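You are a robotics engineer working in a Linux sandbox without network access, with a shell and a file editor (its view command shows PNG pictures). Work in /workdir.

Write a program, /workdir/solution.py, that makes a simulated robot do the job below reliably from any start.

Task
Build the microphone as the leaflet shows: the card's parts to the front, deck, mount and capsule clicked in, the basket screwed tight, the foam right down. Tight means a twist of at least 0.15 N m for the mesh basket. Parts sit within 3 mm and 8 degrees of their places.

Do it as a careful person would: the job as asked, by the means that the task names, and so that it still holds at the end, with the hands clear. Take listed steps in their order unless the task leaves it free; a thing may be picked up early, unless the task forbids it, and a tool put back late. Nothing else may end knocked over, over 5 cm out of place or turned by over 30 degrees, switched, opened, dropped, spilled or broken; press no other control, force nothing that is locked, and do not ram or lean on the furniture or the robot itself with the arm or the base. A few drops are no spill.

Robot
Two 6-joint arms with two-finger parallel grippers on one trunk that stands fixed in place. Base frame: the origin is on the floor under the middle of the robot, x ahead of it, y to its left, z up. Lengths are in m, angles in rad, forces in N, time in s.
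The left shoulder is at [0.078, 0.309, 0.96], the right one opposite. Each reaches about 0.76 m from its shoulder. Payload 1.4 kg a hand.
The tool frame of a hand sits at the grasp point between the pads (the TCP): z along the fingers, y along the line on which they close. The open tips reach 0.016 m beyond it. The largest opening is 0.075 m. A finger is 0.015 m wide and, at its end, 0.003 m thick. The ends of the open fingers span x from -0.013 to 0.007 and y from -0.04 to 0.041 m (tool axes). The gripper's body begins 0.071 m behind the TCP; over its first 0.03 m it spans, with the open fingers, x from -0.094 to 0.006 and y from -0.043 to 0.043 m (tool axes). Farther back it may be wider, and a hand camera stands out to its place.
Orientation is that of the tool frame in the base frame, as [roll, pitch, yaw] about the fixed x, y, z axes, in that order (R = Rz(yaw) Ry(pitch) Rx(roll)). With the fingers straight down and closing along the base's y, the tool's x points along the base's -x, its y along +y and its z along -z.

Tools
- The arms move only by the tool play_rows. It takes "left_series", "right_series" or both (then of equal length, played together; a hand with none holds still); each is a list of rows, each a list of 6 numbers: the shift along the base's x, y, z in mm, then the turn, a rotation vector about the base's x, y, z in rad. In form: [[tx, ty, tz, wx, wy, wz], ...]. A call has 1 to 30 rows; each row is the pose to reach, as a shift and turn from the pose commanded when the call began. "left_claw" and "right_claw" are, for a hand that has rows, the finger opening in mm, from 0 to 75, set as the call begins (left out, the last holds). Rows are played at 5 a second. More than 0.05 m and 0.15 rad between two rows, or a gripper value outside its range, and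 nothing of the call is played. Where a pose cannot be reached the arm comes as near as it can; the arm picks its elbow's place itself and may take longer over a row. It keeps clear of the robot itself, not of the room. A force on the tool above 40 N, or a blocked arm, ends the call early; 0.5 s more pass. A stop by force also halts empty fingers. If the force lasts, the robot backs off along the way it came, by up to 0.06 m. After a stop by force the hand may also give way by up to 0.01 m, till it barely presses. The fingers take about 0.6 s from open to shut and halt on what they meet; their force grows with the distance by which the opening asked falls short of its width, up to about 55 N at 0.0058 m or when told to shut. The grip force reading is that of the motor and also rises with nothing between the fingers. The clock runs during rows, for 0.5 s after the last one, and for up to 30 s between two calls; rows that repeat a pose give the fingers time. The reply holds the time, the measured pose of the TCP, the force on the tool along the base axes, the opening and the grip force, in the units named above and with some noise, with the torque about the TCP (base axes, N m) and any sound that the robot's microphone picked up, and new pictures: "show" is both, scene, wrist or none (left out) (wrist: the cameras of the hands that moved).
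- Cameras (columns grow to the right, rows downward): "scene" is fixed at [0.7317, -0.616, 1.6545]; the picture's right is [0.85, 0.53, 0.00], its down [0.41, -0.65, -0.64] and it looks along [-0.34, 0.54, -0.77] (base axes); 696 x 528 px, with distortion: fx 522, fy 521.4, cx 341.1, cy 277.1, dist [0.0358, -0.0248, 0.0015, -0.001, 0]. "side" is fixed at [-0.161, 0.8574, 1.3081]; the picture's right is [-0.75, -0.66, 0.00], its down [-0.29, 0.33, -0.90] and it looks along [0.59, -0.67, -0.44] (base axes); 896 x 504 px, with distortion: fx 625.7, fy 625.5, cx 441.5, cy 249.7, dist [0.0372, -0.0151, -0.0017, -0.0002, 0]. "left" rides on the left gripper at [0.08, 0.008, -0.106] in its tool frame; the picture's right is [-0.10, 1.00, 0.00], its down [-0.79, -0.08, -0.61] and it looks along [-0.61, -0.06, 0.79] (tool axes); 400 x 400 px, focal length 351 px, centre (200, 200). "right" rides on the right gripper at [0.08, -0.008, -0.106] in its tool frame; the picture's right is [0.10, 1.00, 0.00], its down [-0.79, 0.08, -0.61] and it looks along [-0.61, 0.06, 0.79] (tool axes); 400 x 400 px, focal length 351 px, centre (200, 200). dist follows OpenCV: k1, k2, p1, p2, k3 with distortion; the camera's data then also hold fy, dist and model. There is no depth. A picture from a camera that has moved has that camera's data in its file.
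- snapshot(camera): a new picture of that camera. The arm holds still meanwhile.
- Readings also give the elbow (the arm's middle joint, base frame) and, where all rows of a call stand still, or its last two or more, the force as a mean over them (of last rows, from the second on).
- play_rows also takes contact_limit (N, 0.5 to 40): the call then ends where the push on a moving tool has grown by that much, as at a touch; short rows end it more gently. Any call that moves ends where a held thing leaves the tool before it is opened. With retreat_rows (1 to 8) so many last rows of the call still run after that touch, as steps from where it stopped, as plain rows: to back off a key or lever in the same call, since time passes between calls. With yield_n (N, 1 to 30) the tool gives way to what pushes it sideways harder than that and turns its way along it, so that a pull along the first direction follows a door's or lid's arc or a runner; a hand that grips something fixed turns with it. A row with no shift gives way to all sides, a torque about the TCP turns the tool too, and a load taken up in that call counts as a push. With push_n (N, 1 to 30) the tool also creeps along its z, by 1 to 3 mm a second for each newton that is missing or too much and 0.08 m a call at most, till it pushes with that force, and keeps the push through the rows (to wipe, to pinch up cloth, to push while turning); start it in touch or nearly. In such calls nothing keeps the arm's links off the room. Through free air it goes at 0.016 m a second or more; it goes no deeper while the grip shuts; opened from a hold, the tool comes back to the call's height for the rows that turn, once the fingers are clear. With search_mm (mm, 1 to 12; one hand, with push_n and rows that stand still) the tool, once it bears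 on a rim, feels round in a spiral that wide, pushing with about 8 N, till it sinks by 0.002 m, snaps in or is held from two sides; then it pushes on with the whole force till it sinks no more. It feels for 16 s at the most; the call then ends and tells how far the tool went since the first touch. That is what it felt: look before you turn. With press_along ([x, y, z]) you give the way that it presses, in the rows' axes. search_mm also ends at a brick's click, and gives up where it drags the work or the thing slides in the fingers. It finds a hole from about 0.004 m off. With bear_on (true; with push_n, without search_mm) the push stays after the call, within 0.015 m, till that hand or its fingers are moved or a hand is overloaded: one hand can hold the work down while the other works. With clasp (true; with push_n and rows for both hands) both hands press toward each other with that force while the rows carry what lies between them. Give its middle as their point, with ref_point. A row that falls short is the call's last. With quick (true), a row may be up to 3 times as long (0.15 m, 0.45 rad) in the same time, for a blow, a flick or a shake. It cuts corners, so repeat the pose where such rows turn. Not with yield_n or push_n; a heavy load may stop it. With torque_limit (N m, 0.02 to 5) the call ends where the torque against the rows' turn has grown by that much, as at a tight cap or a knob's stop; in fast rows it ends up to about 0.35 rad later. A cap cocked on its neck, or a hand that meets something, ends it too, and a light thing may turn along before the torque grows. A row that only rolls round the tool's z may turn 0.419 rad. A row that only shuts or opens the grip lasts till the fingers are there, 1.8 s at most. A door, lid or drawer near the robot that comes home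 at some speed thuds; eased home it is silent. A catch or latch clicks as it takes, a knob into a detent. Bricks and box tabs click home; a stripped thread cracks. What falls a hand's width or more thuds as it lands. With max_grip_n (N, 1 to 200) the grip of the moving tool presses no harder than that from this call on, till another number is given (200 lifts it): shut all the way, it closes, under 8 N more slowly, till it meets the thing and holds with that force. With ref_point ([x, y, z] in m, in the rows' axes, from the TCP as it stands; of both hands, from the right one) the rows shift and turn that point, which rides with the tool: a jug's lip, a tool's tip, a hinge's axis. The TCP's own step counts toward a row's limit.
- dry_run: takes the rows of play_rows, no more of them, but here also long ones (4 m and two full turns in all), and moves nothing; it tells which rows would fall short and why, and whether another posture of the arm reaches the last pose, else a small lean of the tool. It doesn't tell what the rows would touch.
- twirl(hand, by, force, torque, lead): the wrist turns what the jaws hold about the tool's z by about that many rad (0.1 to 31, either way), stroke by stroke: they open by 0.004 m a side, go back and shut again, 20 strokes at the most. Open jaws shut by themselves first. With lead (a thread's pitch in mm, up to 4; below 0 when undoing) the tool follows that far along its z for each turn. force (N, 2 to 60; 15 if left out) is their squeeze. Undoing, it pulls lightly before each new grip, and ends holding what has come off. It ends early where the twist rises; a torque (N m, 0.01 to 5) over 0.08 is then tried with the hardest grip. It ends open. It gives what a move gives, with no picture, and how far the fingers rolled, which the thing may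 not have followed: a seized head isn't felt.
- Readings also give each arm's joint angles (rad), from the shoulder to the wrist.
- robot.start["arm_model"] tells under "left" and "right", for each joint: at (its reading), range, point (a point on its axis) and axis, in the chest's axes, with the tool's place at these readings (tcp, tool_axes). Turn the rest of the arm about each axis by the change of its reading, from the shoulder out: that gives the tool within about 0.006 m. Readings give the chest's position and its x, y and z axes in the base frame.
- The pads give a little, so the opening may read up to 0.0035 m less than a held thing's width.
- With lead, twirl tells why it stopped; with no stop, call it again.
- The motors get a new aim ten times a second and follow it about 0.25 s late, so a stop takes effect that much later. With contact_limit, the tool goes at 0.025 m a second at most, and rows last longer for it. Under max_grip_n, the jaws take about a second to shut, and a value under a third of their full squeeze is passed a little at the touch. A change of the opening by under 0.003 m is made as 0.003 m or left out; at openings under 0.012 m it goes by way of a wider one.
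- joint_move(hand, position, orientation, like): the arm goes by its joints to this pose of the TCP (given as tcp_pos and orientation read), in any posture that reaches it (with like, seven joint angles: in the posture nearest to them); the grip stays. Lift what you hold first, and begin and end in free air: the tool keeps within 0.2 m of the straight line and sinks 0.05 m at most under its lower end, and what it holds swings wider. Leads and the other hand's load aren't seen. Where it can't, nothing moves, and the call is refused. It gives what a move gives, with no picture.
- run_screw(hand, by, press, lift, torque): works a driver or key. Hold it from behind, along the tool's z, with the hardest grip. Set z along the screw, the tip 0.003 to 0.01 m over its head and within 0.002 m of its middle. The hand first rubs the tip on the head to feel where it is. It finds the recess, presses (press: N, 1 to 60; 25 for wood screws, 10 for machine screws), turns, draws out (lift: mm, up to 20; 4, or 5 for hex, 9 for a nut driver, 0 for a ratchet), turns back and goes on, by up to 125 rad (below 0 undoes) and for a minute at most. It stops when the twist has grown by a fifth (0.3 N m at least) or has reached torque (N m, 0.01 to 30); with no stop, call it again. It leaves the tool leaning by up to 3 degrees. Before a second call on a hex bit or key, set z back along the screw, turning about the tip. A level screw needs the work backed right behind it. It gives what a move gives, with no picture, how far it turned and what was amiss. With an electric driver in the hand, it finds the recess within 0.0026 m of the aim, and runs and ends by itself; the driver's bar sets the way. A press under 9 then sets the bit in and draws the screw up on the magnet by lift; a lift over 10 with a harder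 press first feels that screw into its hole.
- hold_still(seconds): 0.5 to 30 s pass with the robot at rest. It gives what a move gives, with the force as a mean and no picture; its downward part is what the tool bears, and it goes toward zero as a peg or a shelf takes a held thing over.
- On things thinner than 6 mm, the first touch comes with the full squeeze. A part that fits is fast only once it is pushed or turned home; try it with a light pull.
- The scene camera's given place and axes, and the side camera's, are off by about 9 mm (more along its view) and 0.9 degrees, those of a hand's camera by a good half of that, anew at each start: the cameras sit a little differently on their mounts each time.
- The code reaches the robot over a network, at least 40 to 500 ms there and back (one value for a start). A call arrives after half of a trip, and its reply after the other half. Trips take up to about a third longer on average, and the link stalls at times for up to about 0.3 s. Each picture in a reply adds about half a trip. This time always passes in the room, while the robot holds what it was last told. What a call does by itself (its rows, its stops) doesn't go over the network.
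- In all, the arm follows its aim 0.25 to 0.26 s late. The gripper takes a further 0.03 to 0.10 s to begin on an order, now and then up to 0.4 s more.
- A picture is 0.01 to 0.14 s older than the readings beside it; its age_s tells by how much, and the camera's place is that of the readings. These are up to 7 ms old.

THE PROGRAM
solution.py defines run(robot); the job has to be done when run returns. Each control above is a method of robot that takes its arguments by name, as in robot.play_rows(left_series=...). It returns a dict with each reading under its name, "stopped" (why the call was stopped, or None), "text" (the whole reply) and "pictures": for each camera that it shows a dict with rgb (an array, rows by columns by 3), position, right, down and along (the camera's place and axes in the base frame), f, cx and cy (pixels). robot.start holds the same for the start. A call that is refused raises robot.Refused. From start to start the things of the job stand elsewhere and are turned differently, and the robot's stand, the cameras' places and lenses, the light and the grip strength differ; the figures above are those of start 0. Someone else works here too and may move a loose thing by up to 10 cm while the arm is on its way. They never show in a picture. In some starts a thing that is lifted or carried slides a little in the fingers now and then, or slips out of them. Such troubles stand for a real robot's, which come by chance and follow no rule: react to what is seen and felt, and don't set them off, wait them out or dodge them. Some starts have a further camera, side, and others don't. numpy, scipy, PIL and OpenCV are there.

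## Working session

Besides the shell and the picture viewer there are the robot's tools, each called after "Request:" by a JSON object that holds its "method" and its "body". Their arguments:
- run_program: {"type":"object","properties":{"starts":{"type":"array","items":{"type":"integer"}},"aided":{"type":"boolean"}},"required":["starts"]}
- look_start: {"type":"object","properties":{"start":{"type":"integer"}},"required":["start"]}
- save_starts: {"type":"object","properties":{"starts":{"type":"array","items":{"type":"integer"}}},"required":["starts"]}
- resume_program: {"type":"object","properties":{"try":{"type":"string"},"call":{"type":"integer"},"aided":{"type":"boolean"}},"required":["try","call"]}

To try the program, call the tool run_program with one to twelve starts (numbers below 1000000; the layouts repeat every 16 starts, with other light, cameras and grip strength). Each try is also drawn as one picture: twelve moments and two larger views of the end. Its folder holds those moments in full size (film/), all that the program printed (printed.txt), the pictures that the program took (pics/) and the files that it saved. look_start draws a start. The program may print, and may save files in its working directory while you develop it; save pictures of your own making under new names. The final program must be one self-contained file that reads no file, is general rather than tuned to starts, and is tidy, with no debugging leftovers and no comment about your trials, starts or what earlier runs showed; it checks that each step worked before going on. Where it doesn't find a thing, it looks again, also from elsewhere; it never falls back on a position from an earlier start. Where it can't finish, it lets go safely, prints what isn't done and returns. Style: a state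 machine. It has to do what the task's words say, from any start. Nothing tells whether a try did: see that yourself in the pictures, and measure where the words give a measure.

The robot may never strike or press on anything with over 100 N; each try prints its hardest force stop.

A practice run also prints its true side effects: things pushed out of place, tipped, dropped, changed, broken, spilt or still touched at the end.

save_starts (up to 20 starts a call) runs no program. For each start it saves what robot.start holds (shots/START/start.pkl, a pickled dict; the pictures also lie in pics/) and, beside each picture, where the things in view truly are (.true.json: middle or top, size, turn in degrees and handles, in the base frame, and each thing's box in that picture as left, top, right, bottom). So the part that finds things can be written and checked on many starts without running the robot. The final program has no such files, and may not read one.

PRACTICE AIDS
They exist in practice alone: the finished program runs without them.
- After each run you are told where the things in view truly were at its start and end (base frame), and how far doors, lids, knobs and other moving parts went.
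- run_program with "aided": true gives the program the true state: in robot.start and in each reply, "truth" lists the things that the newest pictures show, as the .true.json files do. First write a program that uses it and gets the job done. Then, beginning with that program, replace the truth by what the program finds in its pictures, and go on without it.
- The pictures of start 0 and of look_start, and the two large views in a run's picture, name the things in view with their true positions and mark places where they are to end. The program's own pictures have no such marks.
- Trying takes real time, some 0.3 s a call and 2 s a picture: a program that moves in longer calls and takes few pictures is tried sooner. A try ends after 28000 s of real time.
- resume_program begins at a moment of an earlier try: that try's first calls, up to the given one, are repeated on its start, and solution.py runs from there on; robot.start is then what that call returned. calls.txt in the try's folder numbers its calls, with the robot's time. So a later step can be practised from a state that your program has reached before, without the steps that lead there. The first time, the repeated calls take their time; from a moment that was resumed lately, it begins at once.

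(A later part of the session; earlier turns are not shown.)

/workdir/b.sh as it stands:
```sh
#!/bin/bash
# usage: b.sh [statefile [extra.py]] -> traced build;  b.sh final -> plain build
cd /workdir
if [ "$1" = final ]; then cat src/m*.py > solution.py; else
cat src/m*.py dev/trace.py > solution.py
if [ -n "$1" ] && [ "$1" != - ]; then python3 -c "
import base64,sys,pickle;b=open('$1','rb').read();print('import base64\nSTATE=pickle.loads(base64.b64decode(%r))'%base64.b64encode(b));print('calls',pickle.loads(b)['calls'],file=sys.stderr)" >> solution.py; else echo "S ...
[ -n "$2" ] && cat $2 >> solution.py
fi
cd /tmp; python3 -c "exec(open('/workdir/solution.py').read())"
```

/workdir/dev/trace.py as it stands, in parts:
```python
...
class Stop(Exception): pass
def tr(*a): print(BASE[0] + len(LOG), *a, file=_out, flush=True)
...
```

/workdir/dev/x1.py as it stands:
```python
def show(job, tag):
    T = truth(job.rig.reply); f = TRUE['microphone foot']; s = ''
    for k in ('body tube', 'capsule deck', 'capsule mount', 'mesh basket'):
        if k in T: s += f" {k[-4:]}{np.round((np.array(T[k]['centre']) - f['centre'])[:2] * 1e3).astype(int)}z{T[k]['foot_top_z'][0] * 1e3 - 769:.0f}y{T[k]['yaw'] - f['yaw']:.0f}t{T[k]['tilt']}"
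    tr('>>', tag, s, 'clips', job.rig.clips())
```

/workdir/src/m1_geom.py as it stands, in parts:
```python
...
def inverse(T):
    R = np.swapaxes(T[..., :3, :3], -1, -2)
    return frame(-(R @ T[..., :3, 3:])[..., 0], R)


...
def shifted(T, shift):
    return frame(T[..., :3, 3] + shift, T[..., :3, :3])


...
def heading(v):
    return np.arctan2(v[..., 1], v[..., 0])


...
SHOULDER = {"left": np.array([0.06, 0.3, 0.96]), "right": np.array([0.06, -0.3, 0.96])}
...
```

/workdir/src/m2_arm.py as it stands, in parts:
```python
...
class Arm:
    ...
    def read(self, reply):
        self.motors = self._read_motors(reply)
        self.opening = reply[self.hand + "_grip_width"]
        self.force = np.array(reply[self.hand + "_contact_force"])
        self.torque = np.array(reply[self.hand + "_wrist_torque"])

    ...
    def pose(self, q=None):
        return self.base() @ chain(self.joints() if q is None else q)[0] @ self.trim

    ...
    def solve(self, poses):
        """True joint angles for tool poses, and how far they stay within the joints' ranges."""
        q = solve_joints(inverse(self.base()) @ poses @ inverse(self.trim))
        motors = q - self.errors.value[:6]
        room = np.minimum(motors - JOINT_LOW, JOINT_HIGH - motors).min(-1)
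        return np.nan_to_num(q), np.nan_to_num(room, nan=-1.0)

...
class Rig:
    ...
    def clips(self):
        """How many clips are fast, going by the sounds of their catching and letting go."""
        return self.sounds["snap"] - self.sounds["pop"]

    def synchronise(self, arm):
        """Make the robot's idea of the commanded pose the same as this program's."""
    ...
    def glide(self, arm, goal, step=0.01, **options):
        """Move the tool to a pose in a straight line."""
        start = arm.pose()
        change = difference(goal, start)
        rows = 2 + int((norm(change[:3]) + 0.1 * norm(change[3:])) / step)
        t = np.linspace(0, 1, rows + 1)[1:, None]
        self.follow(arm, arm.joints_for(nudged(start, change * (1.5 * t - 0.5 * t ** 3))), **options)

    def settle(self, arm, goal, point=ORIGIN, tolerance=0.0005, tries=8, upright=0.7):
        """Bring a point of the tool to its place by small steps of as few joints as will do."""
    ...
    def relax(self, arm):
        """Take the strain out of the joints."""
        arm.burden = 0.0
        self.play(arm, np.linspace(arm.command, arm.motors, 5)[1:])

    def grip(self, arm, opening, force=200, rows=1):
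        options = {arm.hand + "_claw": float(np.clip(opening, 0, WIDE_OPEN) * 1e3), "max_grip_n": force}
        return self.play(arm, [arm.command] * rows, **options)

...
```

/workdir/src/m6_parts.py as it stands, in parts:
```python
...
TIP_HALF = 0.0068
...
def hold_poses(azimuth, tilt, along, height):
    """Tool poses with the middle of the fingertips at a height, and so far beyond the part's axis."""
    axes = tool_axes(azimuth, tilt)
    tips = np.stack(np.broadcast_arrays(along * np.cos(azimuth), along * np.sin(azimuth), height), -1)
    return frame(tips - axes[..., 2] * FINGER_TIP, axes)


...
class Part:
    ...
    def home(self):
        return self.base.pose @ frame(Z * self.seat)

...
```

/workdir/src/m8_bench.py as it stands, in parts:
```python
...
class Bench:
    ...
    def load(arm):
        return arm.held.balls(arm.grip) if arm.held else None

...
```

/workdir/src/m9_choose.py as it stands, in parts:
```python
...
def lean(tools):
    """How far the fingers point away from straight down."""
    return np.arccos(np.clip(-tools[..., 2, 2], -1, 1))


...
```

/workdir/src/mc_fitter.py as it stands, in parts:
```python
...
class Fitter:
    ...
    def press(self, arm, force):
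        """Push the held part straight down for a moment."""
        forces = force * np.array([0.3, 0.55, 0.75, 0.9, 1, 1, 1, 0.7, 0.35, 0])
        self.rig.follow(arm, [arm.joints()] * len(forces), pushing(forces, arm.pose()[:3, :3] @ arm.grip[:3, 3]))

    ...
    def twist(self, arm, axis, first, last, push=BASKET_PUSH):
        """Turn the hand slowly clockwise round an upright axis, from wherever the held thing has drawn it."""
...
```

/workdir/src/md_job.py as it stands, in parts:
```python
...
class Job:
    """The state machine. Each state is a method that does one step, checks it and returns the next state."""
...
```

```bash
cd /workdir; cat src/ma* src/m8*
```

```text
# ----------------------------------------------------------------------------- handling

SOFT_GRIP = 0.0035
GOOD_MATCH = 0.5
PARKED = {hand: frame((0.24, 0.38 * np.sign(SHOULDER[hand][1]), 1.0), tool_axes(0, 0.1)) for hand in HANDS}


class Lost(Trouble):
    """A part is not where it was thought to be."""

    def __init__(self, part):
        super().__init__(f"the {part.name} is not where it was expected")
        self.part = part


class Hands:
    """Moves the arms about, and picks parts up and puts them down."""

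    def __init__(self, bench):
        self.bench, self.rig = bench, bench.rig

    def go(self, arm, q, clear_way=True):
        """Move by a free route; the other arm makes way if it has to."""
        route = self.bench.space(arm).route(arm.joints(), q)
        if route is None and clear_way:
            self.park(self.rig.other(arm))
            route = self.bench.space(arm).route(arm.joints(), q)
        if route is None:
            raise Trouble("there is no free route")
        self.rig.follow(arm, sampled(route, 0.025 if arm.held else 0.04))
        self.check_grip(arm)

    def reach(self, arm, pose):
        self.go(arm, arm.joints_for(pose))

    def park(self, arm):
        q = arm.solve(PARKED[arm.hand])[0]
        if travel(arm.joints(), q) > 0.03:
            self.go(arm, q, clear_way=False)
        if not arm.held and arm.opening < WIDE_OPEN - 0.005:
            self.rig.grip(arm, WIDE_OPEN)

    def get_ready(self, arm, opening=WIDE_OPEN):
        """Give an empty hand the bench to itself, and set its fingers where there is room to."""
        self.park(self.rig.other(arm))
        if Space(arm, self.bench.blocks(), opening=min(opening, WIDE_OPEN)).clearance(arm.joints()[None])[0] < 0.003:
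            self.park(arm)
        if abs(arm.opening - opening) > 0.003:
            self.rig.grip(arm, opening)

    def withdraw(self, arm, distance=0.04):
        """Draw the open fingers away from what lies between them."""
        pose = arm.pose()
        ways = unit([Z - pose[:3, 2], Z - 3 * pose[:3, 2], -pose[:3, 2], Z, Z - X, 0.3 * Z - X])
        for goal in shifted(pose, np.vstack([ways, ways / 2]) * distance):
            if arm.solve(goal)[1] > -0.01:
                self.rig.glide(arm, goal, 0.007)
                return

    def watch(self, arm, point, poses, across):
        """Bring the other hand's camera to see a point from aside and across a direction, clear of this arm at these poses."""
        watcher = self.rig.other(arm)
        q, sight = camera_poses(watcher, point, (0.17, 0.3), (200, 150), 5000)
        eyes = (watcher.pose(q) @ watcher.camera_seat())[:, :3, 3]
        bodies = [self.bench.body(arm, arm.solve(pose)[0]) for pose in poses]
        other = tuple(np.concatenate(part) for part in zip(*bodies))
        cost = (8 * norm(eyes - point) + 2.5 * (unit(sight[:, :2]) @ unit(across[:2])) ** 2 + 4 * (sight[:, 2] + 0.42) ** 2
                + 0.5 * travel(watcher.joints(), q))
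        order = np.argsort(cost)
        order = order[Space(watcher, self.bench.blocks(), other).clearance(q[order]) > 0.028]
        if not len(order):
            raise Trouble("the other hand finds no place to look from")
        self.go(watcher, q[order[0]], clear_way=False)
        return watcher

    @staticmethod
    def is_gripping(arm):
        return arm.opening > 0.4 * min(arm.width, 0.012)

    def check_grip(self, arm):
        """Make sure that the fingers have not closed on nothing."""
        if arm.held and not self.is_gripping(arm):
            raise Trouble(f"the {arm.held.name} slipped out")

    def opening_for(self, arm, part, tool, width):
        """The widest opening for the fingers that the things round a part allow."""
        q = arm.solve(backed_off(tool, np.array([[0], [0.015]])))[0]
        spares = np.array([LOOKING_OPENING, 0.014, 0.01, SPARE_OPENING])
        gaps = np.array([Space(arm, self.bench.blocks([part]), opening=min(width + spare, WIDE_OPEN)).clearance(q).min()
                         for spare in spares])
        return width + spares[np.argmax(gaps >= np.minimum(0.3 * spares, gaps[-1] - 0.0003))]

    def take(self, part, move):
        """Grip a part with the hold chosen for a move."""
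        arm, bench = move.arm, self.bench
        self.get_ready(arm, move.width + LOOKING_OPENING)
        part.pose = part.pose @ inverse(move.turn)
        self.reach(arm, backed_off(part.pose @ move.hold, STANDOFF))
        if part.is_guided():
            seen = bench.examine([arm], [part, *bench.beneath(part)], {part: SEATING})
        else:
            seen = bench.examine([arm], [part], {part: AT_REST})
        if seen[part].quality < GOOD_MATCH:
            raise Lost(part)
        tool = part.pose @ move.hold
        opening = self.opening_for(arm, part, tool, move.width)
        self.rig.grip(arm, opening)
        self.rig.glide(arm, backed_off(tool, 0.018))
        self.rig.settle(arm, backed_off(tool, 0.016), Z * 0.01, 0.001)
        self.rig.glide(arm, backed_off(tool, 0.001), 0.004)
        there = self.rig.settle(arm, tool, Z * 0.01, 0.0008) < 0.004
        grip = inverse(arm.pose()) @ part.pose
        if there:
            self.rig.grip(arm, 0 if part.squeeze else move.width - SOFT_GRIP, part.squeeze or 200)
        if not there or part.squeeze and abs(arm.opening - move.width + 0.0009) > min(0.004, 0.4 * move.width):
            self.rig.grip(arm, opening)
            self.withdraw(arm)
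            raise Lost(part) if there else Trouble(f"the fingers do not get round the {part.name}")
        arm.held, arm.width = part, arm.opening
        arm.grip = shifted(grip, -Y * transform(grip, move.hold[:3, 3])[1])

    def lift(self, arm, height=LIFT):
        arm.burden = 1.1 * arm.held.weight
        self.rig.glide(arm, shifted(arm.pose(), Z * height), 0.006, free=False)
        arm.burden = arm.held.weight
        self.check_grip(arm)

    def find_in_hand(self, arm, arms=None):
        """Measure how the part sits in the hand, also after it has slid. Returns whether it shows there."""
        part, arms, grip = arm.held, arms or [arm], arm.grip
        if self.bench.examine(arms, [part])[part].quality > 0.65:
            return True
        x, z, turn = grid(np.linspace(-0.016, 0.016, 9), np.linspace(-0.016, 0.016, 9), np.linspace(-0.6, 0.6, 9))
        slides = frame(Z * 0.01) @ frame(np.c_[x, 0 * x, z], about(Y, turn)) @ frame(-Z * 0.01)
        shows = self.bench.examine(arms, [part], trials=arm.pose() @ slides @ grip)[part].quality > 0.4
        arm.grip = arm.grip if shows else grip
        return shows

    def let_go(self, arm, play=RELEASE_OPENING):
        part = arm.held
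        self.rig.relax(arm)
        part.pose = arm.pose() @ arm.grip
        self.rig.grip(arm, arm.opening + play + 0.001)
        arm.held = None
        self.withdraw(arm)

    def put(self, arm, pose):
        """Set the held part down."""
        part = arm.held
        self.reach(arm, shifted(pose @ inverse(arm.grip), Z * 0.025))
        if part is not self.bench.foot:
            self.find_in_hand(arm)
        tool = pose @ inverse(arm.grip)
        self.rig.glide(arm, shifted(tool, Z * 0.008), 0.005)
        self.rig.settle(arm, shifted(tool, Z * 0.006), arm.grip[:3, 3], 0.002, 3)
        self.rig.glide(arm, shifted(tool, -Z * 0.003), 0.002, free=False)
        self.let_go(arm)
        part.pose = frame((*part.pose[:2, 3], pose[2, 3]), pose[:3, :3])
        if self.bench.examine([arm], [part], {part: AT_REST * [1, 1, 1, 1, 1, 1.5]}, (25, *FROM_AFAR))[part].quality < GOOD_MATCH:
            raise Lost(part)

    def lay_down(self, arm):
        """Get rid of the held part at a near place on the mat."""
        move = Chooser(self.bench, arm.held).putting_down()
        if move is None:
            raise Trouble(f"there is no place to put the {arm.held.name}")
        self.put(arm, move.goal)

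    def come_clear(self, arm):
        """After a trouble: see what the hand still holds, and raise it from whatever it is near."""
        if not arm.burden:
            self.rig.relax(arm)
        part, shows = arm.held, True
        if part:
            shows = self.is_gripping(arm) and (part is self.bench.foot or self.find_in_hand(arm))
            part.pose = arm.pose() @ arm.grip
            if not self.is_gripping(arm) or not (shows or part.squeeze):
                arm.held, arm.burden = None, 0.0
                self.bench.lose(part)
        if arm.held and part.is_guided():
            if part.rise() < part.engaged + 0.002:
                self.let_go(arm)
            else:
                self.lift(arm, part.mouths[0] + HOVER - part.rise())
        space = self.bench.space(arm, self.bench.lost)
        exits = [q for q in space.exits(arm.joints()) if space.is_free(arm.joints(), q, 0.01)]
        if exits and arm.pose()[2, 3] < MAT + 0.13:
            self.rig.follow(arm, sampled([arm.joints(), max(exits, key=lambda q: arm.pose(q)[2, 3])], 0.015))
        if arm.held and not shows:
            self.lay_down(arm)


# ----------------------------------------------------------------------------- the bench

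UNSEEN_ROOM = [TABLE_TOP, box_between((0.29, -1, 0), (1.2, 1, 0.9)),
               box_between((0.38, 0.15, 0), (1.2, 1, 1.03)), box_between((0.38, -1, 0), (1.2, -0.4, 1.03))]
BOARD_HULL = [brick(100, 280, (-50, 0)), brick(7, 21, (0, 30)).moved(frame(RACK_PLACE)),
              brick(9, 12, (0, 11.6)).moved(frame(HOLDER_PLACE))]
LEAFLET_HULL = [brick((-8, 4), 213, (-3, 310)).moved(frame((-0.0965, 0, 0), about(Y, 0.52))), brick((-40, 88), 128, (0, 210))]
IN_HAND = np.array([0.003, 0.0005, 0.003, 0.03, 0.08, 0.03])
IN_PLACE = np.array([0.0003, 0.0003, 0.0004, 0.004, 0.004, 0.01])
SEATING = np.array([0.0007, 0.0007, 0.004, 0.03, 0.03, 0.03])
FOOT_SLIDE = np.array([0.002, 0.002, 0.0002, 0.002, 0.002, 0.03])
FROM_AFAR, FROM_NEAR = (14, 7, 4, 2.5), (7, 4, 2.5)


class Match(NamedTuple):
    """How well the pictures bear out a thing's edges and its colours, from 0 to 1, and how many edge points show."""
    edges: float
    points: int
    colours: float

    @property
    def quality(self):
        return self.edges ** 0.5 * self.colours ** 0.25

    def merit(self):
        return self.edges ** 2 * np.sqrt(self.colours * self.points)


def colour_agreement(views, things):
    """For each thing, how well the pixels that should show it suit its materials."""
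    pixels = COARSE_PIXELS[1::2, 1::2].reshape(-1, 2)
    sums, counts = np.zeros((2, len(things)))
    for view in views:
        _, thing, material, _ = cast(view.rays(pixels), scene_in(view, things))
        hit = thing >= 0
        sums += np.bincount(thing[hit], view.likeness(material[hit], pixels[hit, None], True)[:, 0], len(things))
        counts += np.bincount(thing[hit], minlength=len(things))
    return sums / np.maximum(counts, 1)


class Bench:
    """What is known about the things on the bench, kept up to date from the hands' cameras."""

    def __init__(self, rig):
        self.rig = rig
        self.tint = {hand: MAT_COLOUR for hand in HANDS}
        self.board = self.leaflet = None
        self.furniture = UNSEEN_ROOM
        self.parts = kit()
        self.foot = self.parts[0]
        self.built = [self.foot]
        self.lost = []
        self.failures = []

    def holder(self, part):
        return next((arm for arm in self.rig.arms.values() if arm.held is part), None)

    def standing(self, without=()):
        """The parts whose places are known and that no hand holds."""
        return [p for p in self.parts if p.pose is not None and p not in without and not self.holder(p)]

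    def beneath(self, part):
        """The built parts other than this one."""
        return [other for other in self.built if other is not part]

    def open_clips(self, part):
        """How many of the clips from the foot up to this part have not caught."""
        return sum(bool(other.click) for other in self.parts[:self.parts.index(part) + 1]) - self.rig.clips()

    def microphone(self):
        """All that is built, as one part in the foot's frame."""
        whole = copy.copy(self.foot)
        whole.shape = Shape(*(Solid(MATERIALS[solid.material], transform(inverse(whole.pose) @ part.pose, solid.corners))
                              for part in self.built for solid in part.shape.solids))
        return whole

    def place(self, part, pose):
        """Note a part's pose; the foot takes along what is built on it."""
        for other in self.built[1:] if part is self.foot else ():
            other.pose = rigid(pose @ inverse(part.pose) @ other.pose)
        part.pose = pose

    def lose(self, part):
        if part not in self.lost:
            self.lost.append(part)

    def blocks(self, without=()):
        """All that is in the way, with room for the lost parts wherever they may have got to."""
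        blocks = [block.moved(part.pose) for part in self.standing(without) for block in part.hull]
        for part in (part for part in self.lost if part not in without):
            top = max(p.pose[2, 3] + 2 * p.shape.radius for p in self.built) if part is self.foot else MAT + 0.08
            blocks.append(box_between((*(part.pose[:2, 3] - 0.13), TABLE), (*(part.pose[:2, 3] + 0.13), top)))
        return self.furniture + blocks

    def bystanders(self, part):
        """The blocks of all that a hand has no business to come close to while it moves a part."""
        loose_parts = self.standing([part, *self.built])
        return self.furniture[2:] + [block.moved(other.pose) for other in loose_parts for block in other.hull]

    def failures_near(self, arm, tools):
        """How many attempts of this arm have gone wrong with its tool in much the same poses."""
        return sum((hand == arm.hand) & (norm((tools - tool)[..., :2, 3]) < 0.015)
                   & ((tools[..., :3, :3] * tool[:3, :3]).sum((-1, -2)) > 1 + 2 * np.cos(0.27)) for hand, tool in self.failures)

    @staticmethod
    def load(arm):
        return arm.held.balls(arm.grip) if arm.held else None

    def body(self, arm, q=None):
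        """Balls that cover an arm with what it holds."""
        balls = [finger_balls(arm.opening)[::4], finger_balls(WIDE_OPEN)[::3], hand_balls(arm)]
        balls += [self.load(arm)] * bool(arm.held)
        return placed_balls(arm, arm.joints() if q is None else q, np.vstack(balls))

    def space(self, arm, without=()):
        return Space(arm, self.blocks(without), self.body(self.rig.other(arm)), load=self.load(arm))

    def fixtures(self):
        things = [fixed(self.board, BOARD), fixed(self.board @ frame(RACK_PLACE), RACK),
                  fixed(self.board @ frame(HOLDER_PLACE), HOLDER)]
        return things if self.leaflet is None else [*things, fixed(self.leaflet, LEAFLET)]

    def finder(self, views, wanted, others=()):
        """A finder for the wanted parts among all that is known."""
        known = self.standing(wanted)
        shelves = [BOARD_HULL[0].moved(self.board)] + [p.hull[0].moved(p.pose) for p in known if p is self.foot]
        return Finder(views, [*self.fixtures(), *others, *(fixed(part.pose, part.shape) for part in known)], shelves)

    def views(self, *arms):
        """New views from these arms, and the stances of both."""
        pictures = self.rig.photograph(*arms)
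        stances = {arm: Stance(arm) for arm in self.rig.arms.values()}
        return [View(stances[arm], pictures[arm.hand], self.tint[arm.hand]) for arm in arms], stances

    def calibrate(self, views):
        """Find the mat, and from it the arms' errors and the cameras' tints. Returns the fit and how well it matched."""
        board = loose(find_board(views), BOARD, [0.04, 0.04, 0, 0, 0, 0.08])
        unknowns = [u for view in views for u in view.stance.unknowns] + board.unknowns
        sights = [(view, [board, *view.fingers], []) for view in views]
        pixels = np.transpose(grid(np.arange(4, 400, 8), np.arange(4, LOWEST_ROW, 8)))
        for stages in ((120, 70), (40, 25, 25)):
            Fit([(view, [board], []) for view in views], unknowns, stages)
            for hand in HANDS:
                own = [(view, things) for view, things, _ in sights if view.stance.arm.hand == hand]
                mat = np.vstack([view.rgb[pixels[:, 1], pixels[:, 0]][cast(view.rays(pixels), scene_in(view, things))[2] == 1]
                                 for view, things in own])
                self.tint[hand] = np.median(mat, 0) if len(mat) > 100 else MAT_COLOUR
                for view, _ in own:
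                    view.balance(self.tint[hand])
        fit = Fit(sights, unknowns, (14, 14, 9, 6, 4, 3, 2.5))
        self.board = rigid(board.pose())
        return fit, min(np.median([fit.agreement(board, view)[0] for view in views if view.stance.arm.hand == hand])
                        for hand in HANDS)

    def steady(self, views):
        """Correct the places of these views by the mat."""
        board, *fixtures = self.fixtures()
        Fit([(view, [board, *view.fingers], fixtures) for view in views],
            [u for view in views for u in view.stance.unknowns], FROM_NEAR)
        return views

    def placings(self, stances, spreads):
        """Every part as a thing to fit: in a hand, on the foot, or at rest; spreads gives their freedom."""
        foot_shift = Unknown(spreads.get(self.foot, FOOT_SLIDE))
        things = {}
        for part in self.parts:
            arm = self.holder(part)
            if arm:
                things[part] = stances[arm].carrying(lambda x, grip=arm.grip: small_motion(x) @ grip,
                                                     [Unknown(spreads.get(part, IN_HAND))], part.shape)
            elif part.pose is not None:
                spread = np.zeros(6) if part is self.foot else spreads.get(part, IN_PLACE)
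                own = loose(part.pose, part.shape, spread, pivot=part.shape.centre)
                things[part] = own if part not in self.built else Placed(
                    lambda x, y, place=own.place, foot=self.foot.pose: nudged(foot, x) @ inverse(foot) @ place(y),
                    [foot_shift, *own.unknowns], part.shape)
        return things

    def _match(self, views, stances, parts, spreads, stages):
        """Fit these parts to the views. Returns their matches, the fit, and all parts as fitted things."""
        things = self.placings(stances, spreads)
        board, *fixtures = self.fixtures()
        matched, looking = [things[part] for part in parts], [view.stance for view in views]
        hiding = fixtures + [thing for part, thing in things.items() if part not in parts]
        hiding += [finger for stance in stances.values() if stance not in looking for finger in stance.fingers()]
        traced = [*matched, board, *(finger for view in views for finger in view.fingers)]
        fit = Fit([(view, traced, hiding) for view in views], [u for thing in looking + matched for u in thing.unknowns], stages)
        colours = colour_agreement(views, traced + hiding)
        return {part: Match(*fit.agreement(thing), colour) for part, thing, colour in zip(parts, matched, colours)}, fit, things

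    def _suppose(self, part, pose, stances):
        arm = self.holder(part)
        if arm:
            arm.grip = rigid(inverse(stances[arm].pose()) @ pose)
        else:
            part.pose = rigid(pose)

    def examine(self, arms, parts, spreads=None, stages=FROM_AFAR, trials=()):
        """Look from these arms and correct the poses of these parts. Returns how well each one matched.

        trials are further poses in which the first part may be.
        """
        views, stances = self.views(*arms)
        outcomes = [self._match(views, stances, parts, spreads or {}, stages)]
        if len(trials):
            finder = self.finder(views, parts[:1], [finger for stance in stances.values() for finger in stance.fingers()])
            for pose in finder.likeliest(parts[0], trials):
                self._suppose(parts[0], pose, stances)
                outcomes.append(self._match(views, stances, parts, spreads or {}, stages))
        merits = [matches[parts[0]].merit() for matches, _, _ in outcomes]
        matches, fit, things = outcomes[np.argmax([1.1 * merits[0], *merits[1:]])]
        fit.apply()
        for arm in arms:
            arm.trim = small_motion(stances[arm].unknowns[1].value)
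        for part, thing in things.items():
            self._suppose(part, thing.pose(), stances)
        return matches
```

```bash
cd /workdir; sed -i 's/for push,grip in .*:$/for push,grip in [(16,25),(16,14),(20,40),(8,40),(12,25),(8,25)]*3:/' /tmp/x.py; ./b.sh runs/038_start3/c0441_tighten.state /tmp/x.py
```

```text
calls 441
```

Request:
{"method": "resume_program", "body": {"try": "038_start3", "call": 580, "aided": true}}

```text
start 3: the program ran to its end; ended at 1607 s after 84 calls; force stops 0; side effects: none; picture: runs/041_start3/film.png
truly, at the start (base frame, m): microphone foot middle [0.376, -0.025, 0.833], turned 149.0 degrees; circuit card middle [0.348, 0.095, 0.802], turned -89.0 degrees; body tube middle [0.491, -0.006, 0.809], turned 98.0 degrees; foam hood middle [0.383, -0.31, 0.801], turned -147.0 degrees; capsule deck middle [0.437, 0.187, 0.78], turned -89.0 degrees; capsule mount middle [0.337, 0.198, 0.774], turned 3.0 degrees; microphone capsule middle [0.33, -0.177, 0.774], turned 137.0 degrees; mesh basket middle [0.451, -0.168, 0.804], turned -89.0 degrees; microphone kit board middle [0.402, -0.034, 0.779], turned -89.0 degrees; cassette deck dub button middle [0.595, -0.075, 0.826], slid to -0.0 (shut 0.0, open 0.002); cassette deck input knob middle [0.61, -0.145, 0.831], turned to 162.0 degrees (shut 0.0, open 270.0); cassette deck stop button middle [0.595, -0.035, 0.826], slid to -0.0 (shut 0.0, open 0.002); disc writer write button middle [0.58, -0.287, 0.802], slid to -0.0 (shut 0.0, open 0.002); cassette deck forward button middle [0.595, 0.005, 0.826], slid to -0.0 (shut 0.0, open 0.002); cassette deck rewind button middle [0.595, 0.085, 0.826], slid to -0.0 (shut 0.0, open 0.002); cassette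 deck play button middle [0.595, 0.045, 0.826], slid to -0.0 (shut 0.0, open 0.002)
truly, at the end (base frame, m): microphone foot middle [0.366, -0.005, 0.833], turned -91.0 degrees; body tube middle [0.366, -0.006, 0.857], turned 115.0 degrees; foam hood middle [0.383, -0.309, 0.801], turned -147.0 degrees; capsule deck middle [0.366, -0.005, 0.903], turned -97.0 degrees; mesh basket middle [0.366, -0.005, 0.943], turned -64.0 degrees; microphone kit board middle [0.403, -0.033, 0.779], turned -89.0 degrees; cassette deck forward button middle [0.595, 0.005, 0.826], slid to -0.0 (shut 0.0, open 0.002); cassette deck stop button middle [0.595, -0.035, 0.826], slid to -0.0 (shut 0.0, open 0.002); cassette deck play button middle [0.595, 0.045, 0.826], slid to -0.0 (shut 0.0, open 0.002); cassette deck dub button middle [0.595, -0.075, 0.826], slid to -0.0 (shut 0.0, open 0.002); cassette deck rewind button middle [0.595, 0.085, 0.826], slid to -0.0 (shut 0.0, open 0.002); microphone leaflet middle [0.429, 0.55, 0.893], turned -89.0 degrees; cassette deck input knob middle [0.61, -0.145, 0.831], turned to 162.0 degrees (shut 0.0, open 270.0); battery drawer middle [0.482, -0.025, 0.638], slid to 0.0 (shut 0.0, open 0.336); cassette deck middle [0.665, 0.005, 0.794], turned -90.0 degrees; record well lid middle [0.714, -0.11, 0.837], turned to -0.0 degrees (shut 0.0, open 100.0)
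truly, parts that move: cassette deck dub button slides from 0 (shut) to 2 (open) mm: -0 at the start, -0 to -0 on the way, -0 at the end; cassette deck input knob turns from 0 (shut) to 270 (open) degrees: 162 at the start, 162 to 162 on the way, 162 at the end; cassette deck stop button slides from 0 (shut) to 2 (open) mm: -0 at the start, -0 to -0 on the way, -0 at the end; disc writer write button slides from 0 (shut) to 2 (open) mm: -0 at the start, -0 to -0 on the way, -0 at the end; cassette deck forward button slides from 0 (shut) to 2 (open) mm: -0 at the start, -0 to -0 on the way, -0 at the end; cassette deck rewind button slides from 0 (shut) to 2 (open) mm: -0 at the start, -0 to -0 on the way, -0 at the end; cassette deck play button slides from 0 (shut) to 2 (open) mm: -0 at the start, -0 to -0 on the way, -0 at the end; cassette deck power switch turns from 0 (shut) to 50 (open) degrees: 0 at the start, 0 to 0 on the way, 0 at the end
```

```bash
cd /workdir; cat runs/041_start3/trace.txt; grep '>>' runs/040_start3/trace.txt
```

```text
582 MOVED capsule deck [ 2. -1.  0.]
584 HEARD snap
602 HEARD pop
605 HEARD snap
618 >> 16 25 59:6 57:5 55:7 52:7 50:9 48:12 47:4 POP(-1,4) 46:10 44:16 42:18 40:22 38:23 36:26 35:25 33:28 31:24 30:46 (30.0, -1.0)
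652 HEARD pop
661 >> 16 14 61:3 58:2 56:6 54:4 52:9 50:10 48:8 46:14 44:18 42:17 41:21 39:24 37:24 35:22 34:26 33:9 33:16 33:31 33:23 33:6 33:10 POP(-1,3) 33:4 33:14 33:12 (32.0, -6.0)
664 stuck 3 (33.0, -6.0)
627 >> 0 14 53:4 51:7 51:9 49:8 47:11 46:11 45:6 45:-4 POP(-1,4) 44:14 43:15 42:14 40:7 40:16 39:-7 POP(-1,3) 39:-5 39:-4 39:3 38:20 36:18 34:21 32:23 30:29 30:40 30:42 (30.0, -4.0)
```

```bash
cd /workdir; cat dev/x1.py | head -6 > /tmp/y.py; cat >> /tmp/y.py <<'E'

def _exp(self):
    rig=self.rig;arm=rig.arms['right'];f=self.fitter;basket=self.part;BASE[0]=664;DRAW[0]=False
    for a in rig.arms.values(): a.read(self.robot.start)
    rig.synchronise(arm); rig.sounds['pop']+=rig.clips()-3
    axis=basket.pose[:3,3]; deck=self.bench.parts[3]
    show(self,'start')
    az=heading(axis-SHOULDER['right']);tilt=np.radians(25)
    hold=hold_poses(np.array([az]),np.array([tilt]),np.array([0.004*np.tan(tilt-.3)]),np.array([0.008+TIP_HALF*np.sin(tilt)]))[0]
    tool=shifted(hold,deck.home()[:3,3])
    tr('>>',arm.pose()[:3,3],tool[:3,3],np.degrees(lean(arm.pose())),arm.solve(tool)[1])
    rig.glide(arm,shifted(tool,Z*.015));rig.glide(arm,tool,.004);rig.settle(arm,tool,Z*.01,.0007)
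    rig.grip(arm,0,55);show(self,f'gripped {arm.opening}')
    arm.held=deck;arm.grip=inverse(arm.pose())@deck.home()
    f.twist(arm,axis,0,-.1,4);rig.relax(arm);show(self,'turned back')
    for F in (15,21,26,32):
        f.press(arm,F);show(self,f'press {F}')
        if rig.clips()>3: break
    rig.relax(arm);rig.grip(arm,.059,rows=3);show(self,'open')
    raise Stop()
Job.tighten=_exp
E
./b.sh runs/038_start3/c0441_tighten.state /tmp/y.py; tail -2 runs/041_start3/calls.txt | cut -c1-150
```

```text
663 1605.5 s play_rows
664 1606.9 s play_rowscalls 441
```

Request:
{"method": "resume_program", "body": {"try": "041_start3", "call": 664, "aided": true}}

```text
start 3: the program ran to its end; ended at 1635 s after 12 calls; force stops 0; side effects: none; picture: runs/042_start3/film.png
truly, at the start (base frame, m): microphone foot middle [0.376, -0.025, 0.833], turned 149.0 degrees; circuit card middle [0.348, 0.095, 0.802], turned -89.0 degrees; body tube middle [0.491, -0.006, 0.809], turned 98.0 degrees; foam hood middle [0.383, -0.31, 0.801], turned -147.0 degrees; capsule deck middle [0.437, 0.187, 0.78], turned -89.0 degrees; capsule mount middle [0.337, 0.198, 0.774], turned 3.0 degrees; microphone capsule middle [0.33, -0.177, 0.774], turned 137.0 degrees; mesh basket middle [0.451, -0.168, 0.804], turned -89.0 degrees; microphone kit board middle [0.402, -0.034, 0.779], turned -89.0 degrees; cassette deck dub button middle [0.595, -0.075, 0.826], slid to -0.0 (shut 0.0, open 0.002); cassette deck input knob middle [0.61, -0.145, 0.831], turned to 162.0 degrees (shut 0.0, open 270.0); cassette deck stop button middle [0.595, -0.035, 0.826], slid to -0.0 (shut 0.0, open 0.002); disc writer write button middle [0.58, -0.287, 0.802], slid to -0.0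 (shut 0.0, open 0.002); cassette deck forward button middle [0.595, 0.005, 0.826], slid to -0.0 (shut 0.0, open 0.002); cassette deck rewind button middle [0.595, 0.085, 0.826], slid to -0.0 (shut 0.0, open 0.002); cassette deck play button middle [0.595, 0.045, 0.826], slid to -0.0 (shut 0.0, open 0.002)
truly, at the end (base frame, m): microphone foot middle [0.366, -0.005, 0.833], turned -91.0 degrees; body tube middle [0.366, -0.006, 0.857], turned 115.0 degrees; foam hood middle [0.383, -0.309, 0.801], turned -147.0 degrees; capsule deck middle [0.366, -0.005, 0.902], turned -90.0 degrees; mesh basket middle [0.366, -0.005, 0.942], turned -57.0 degrees; microphone kit board middle [0.403, -0.033, 0.779], turned -89.0 degrees; cassette deck forward button middle [0.595, 0.005, 0.826], slid to -0.0 (shut 0.0, open 0.002); cassette deck stop button middle [0.595, -0.035, 0.826], slid to -0.0 (shut 0.0, open 0.002); cassette deck play button middle [0.595, 0.045, 0.826], slid to -0.0 (shut 0.0, open 0.002); cassette deck dub button middle [0.595, -0.075, 0.826], slid to -0.0 (shut 0.0, open 0.002); cassette deck rewind button middle [0.595, 0.085, 0.826], slid to -0.0 (shut 0.0, open 0.002); microphone leaflet middle [0.429, 0.55, 0.893], turned -89.0 degrees; cassette deck input knob middle [0.61, -0.145, 0.831], turned to 162.0 degrees (shut 0.0, open 270.0); battery drawer middle [0.482, -0.025, 0.638], slid to 0.0 (shut 0.0, open 0.336); cassette deck middle [0.665, 0.005, 0.794], turned -90.0 degrees; disc writer write button middle [0.58, -0.287, 0.802], slid to -0.0 (shut 0.0, open 0.002)
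truly, parts that move: cassette deck dub button slides from 0 (shut) to 2 (open) mm: -0 at the start, -0 to -0 on the way, -0 at the end; cassette deck input knob turns from 0 (shut) to 270 (open) degrees: 162 at the start, 162 to 162 on the way, 162 at the end; cassette deck stop button slides from 0 (shut) to 2 (open) mm: -0 at the start, -0 to -0 on the way, -0 at the end; disc writer write button slides from 0 (shut) to 2 (open) mm: -0 at the start, -0 to -0 on the way, -0 at the end; cassette deck forward button slides from 0 (shut) to 2 (open) mm: -0 at the start, -0 to -0 on the way, -0 at the end; cassette deck rewind button slides from 0 (shut) to 2 (open) mm: -0 at the start, -0 to -0 on the way, -0 at the end; cassette deck play button slides from 0 (shut) to 2 (open) mm: -0 at the start, -0 to -0 on the way, -0 at the end; cassette deck power switch turns from 0 (shut) to 50 (open) degrees: 0 at the start, 0 to 0 on the way, 0 at the end
```

```bash
cd /workdir; cat runs/042_start3/trace.txt
```

```text
665 MOVED microphone foot [1. 2. 0.]
665 MOVED body tube [1. 2. 0.]
665 MOVED capsule deck [1. 2. 1.]
665 >> start  tube[ 0 -1]z48y206t0 deck[0 0]z123y-6t0 sket[0 0]z139y27t0 clips 3
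665 >> [ 0.4 -0.   0.9] [ 0.4 -0.   0.9] 11.540257554128258 0.8875896625141426
669 >> gripped 0.0445  tube[ 0 -1]z48y206t0 deck[-1  0]z123y-4t0 sket[-1  0]z139y29t0 clips 3
671 >> turned back  tube[ 0 -1]z48y206t0 deck[0 0]z123y1t0 sket[0 0]z139y34t0 clips 3
672     press 15 h-0.0
672 >> press 15  tube[ 0 -1]z48y206t0 deck[0 0]z123y1t0 sket[0 0]z139y34t0 clips 3
673     press 21 h0.1
673 >> press 21  tube[ 0 -1]z48y206t0 deck[0 0]z123y1t0 sket[0 0]z139y34t0 clips 3
674 HEARD snap
674     press 26 h-1.1
674 >> press 26  tube[ 0 -1]z48y206t0 deck[0 0]z122y1t0 sket[0 0]z138y34t0 clips 4
676 >> open  tube[ 0 -1]z48y206t0 deck[0 0]z122y1t0 sket[0 0]z138y34t0 clips 4
```

```bash
cd /workdir
python3 dev/sum.py 038 | grep -A1 basket: | cut -c1-600; grep -h stroke runs/038_start2/trace.txt | tail -5;  grep -h stroke runs/038_start4/trace.txt | tail -4
```

```text
  368 basket: r30w45 rim(435) =xy[0. 0.] z141 yaw-17 tilt0 s2.2 s2.2 s2.2 s2.2 s2.2 s2.2 s2.2 s2.2 s1.7 TIGHT(18 30 29 37) =xy[0. 0.] z138 yaw-20 tilt0 
  608 foam: r30w58 [622 STOP stopped in row 1 (right hand): the held thing left the tool; the comma] =xy[0. 0.] z154 yaw104 tilt0
--
  381 basket: r20w45 =xy[0. 0.] z141 yaw30 tilt0 s2.4 s2.4 s2.4 s2.4 <528 pop> s2.4 <530 snap> s2.4 s2.4 <580 pop> s2.1 <582 snap> <589 pop> s0.3 TIGHT(True 27 27 68) <591 snap> =xy[-1. 0.] z138 yaw23 tilt0 
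  596 foam: r20w58 [611 STOP stopped in row 1 (right hand): the held thing left the tool; the comma] =xy[0. 0.] z154 yaw-85 tilt0
--
  291 basket: r30w45 [301 STOP stopped in row 7 (right hand): the held thing left the tool; the comma] [302 TROUBLE a move ended early (stopped in row 7 (right hand): the held thing left] find(basket agr0.97 err[18.8  2.6  0.2]) r30w45 =xy[0. 0.] z141 yaw55 tilt0 s2.4 s2.4 s2.4 s2.4 s2.4 s2.4 s2.4 s2.4 s0.5 TIGHT(27 25 6 71) =xy[0. 0.] z138 yaw55 tilt0 
  515 foam: r30w58 =xy[1. 0.] z154 yaw140 tilt0
534     stroke 2.2 False 3 6 3 7 6 3 5 7 9 8 5 8
549     stroke 2.2 False 8 4 2 6 5 8 5 7 2 3 5 3
565     stroke 2.2 False 3 2 3 6 6 4 4 3 10 3 0 2
582     stroke 2.2 False 2 9 4 4 5 4 6 11 7 8 4 6
600     stroke 1.7 True 6 4 7 10 7 18 30 29 37
460     stroke 2.4 False 5 8 4 4 7 3 6 6 7 8 9 7 7
476     stroke 2.4 False 7 6 6 5 4 3 5 1 4 5 5 8 9
499     stroke 2.4 False 2 6 5 5 6 3 8 10 18 20 30 29 24
509     stroke 0.5 True 27 25 6 71
```

```bash
cd /workdir; cat > /tmp/a.py <<'E'
import pickle,numpy as np,sys
L=pickle.load(open('/workdir/runs/038_start3/log.pkl','rb'))['log']
for i in list(range(524,532))+list(range(577,592)):
    t=L[i-1]['reply'].get('truth') or []; t=t['things'] if isinstance(t,dict) else t; T={x['name']:x for x in t}
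    if 'capsule deck' in T: print(i,T['capsule deck']['yaw'],T['mesh basket']['yaw'],T['microphone foot']['yaw'],T['capsule deck']['centre'][2],L[i-1]['reply'].get('heard'),end=' | ')
E
python3 /tmp/a.py
```

```text
524 -90.0 21.0 -90.0 0.902 None | 525 -90.0 9.0 -90.0 0.902 None | 526 -90.0 -2.0 -90.0 0.902 None | 527 -90.0 -14.0 -90.0 0.902 None | 528 -90.0 -25.0 -90.0 0.902 pop | 529 -90.0 -25.0 -90.0 0.902 None | 530 -90.0 -25.0 -90.0 0.902 snap | 531 -90.0 -25.0 -90.0 0.902 None | 577 -90.0 -38.0 -90.0 0.902 None | 578 -90.0 -45.0 -90.0 0.902 None | 579 -90.0 -45.0 -90.0 0.902 None | 580 -96.0 -51.0 -90.0 0.902 pop | 581 -96.0 -51.0 -90.0 0.902 None | 582 -96.0 -51.0 -90.0 0.902 snap | 583 -96.0 -51.0 -90.0 0.902 None | 584 -96.0 -51.0 -90.0 0.902 None | 585 -96.0 -60.0 -90.0 0.902 None | 586 -96.0 -60.0 -90.0 0.902 None | 587 -96.0 -66.0 -90.0 0.902 None | 588 -96.0 -66.0 -90.0 0.902 None | 589 -99.0 -69.0 -91.0 0.902 pop | 590 -98.0 -69.0 -91.0 0.902 None | 591 -98.0 -68.0 -91.0 0.902 snap | 
```

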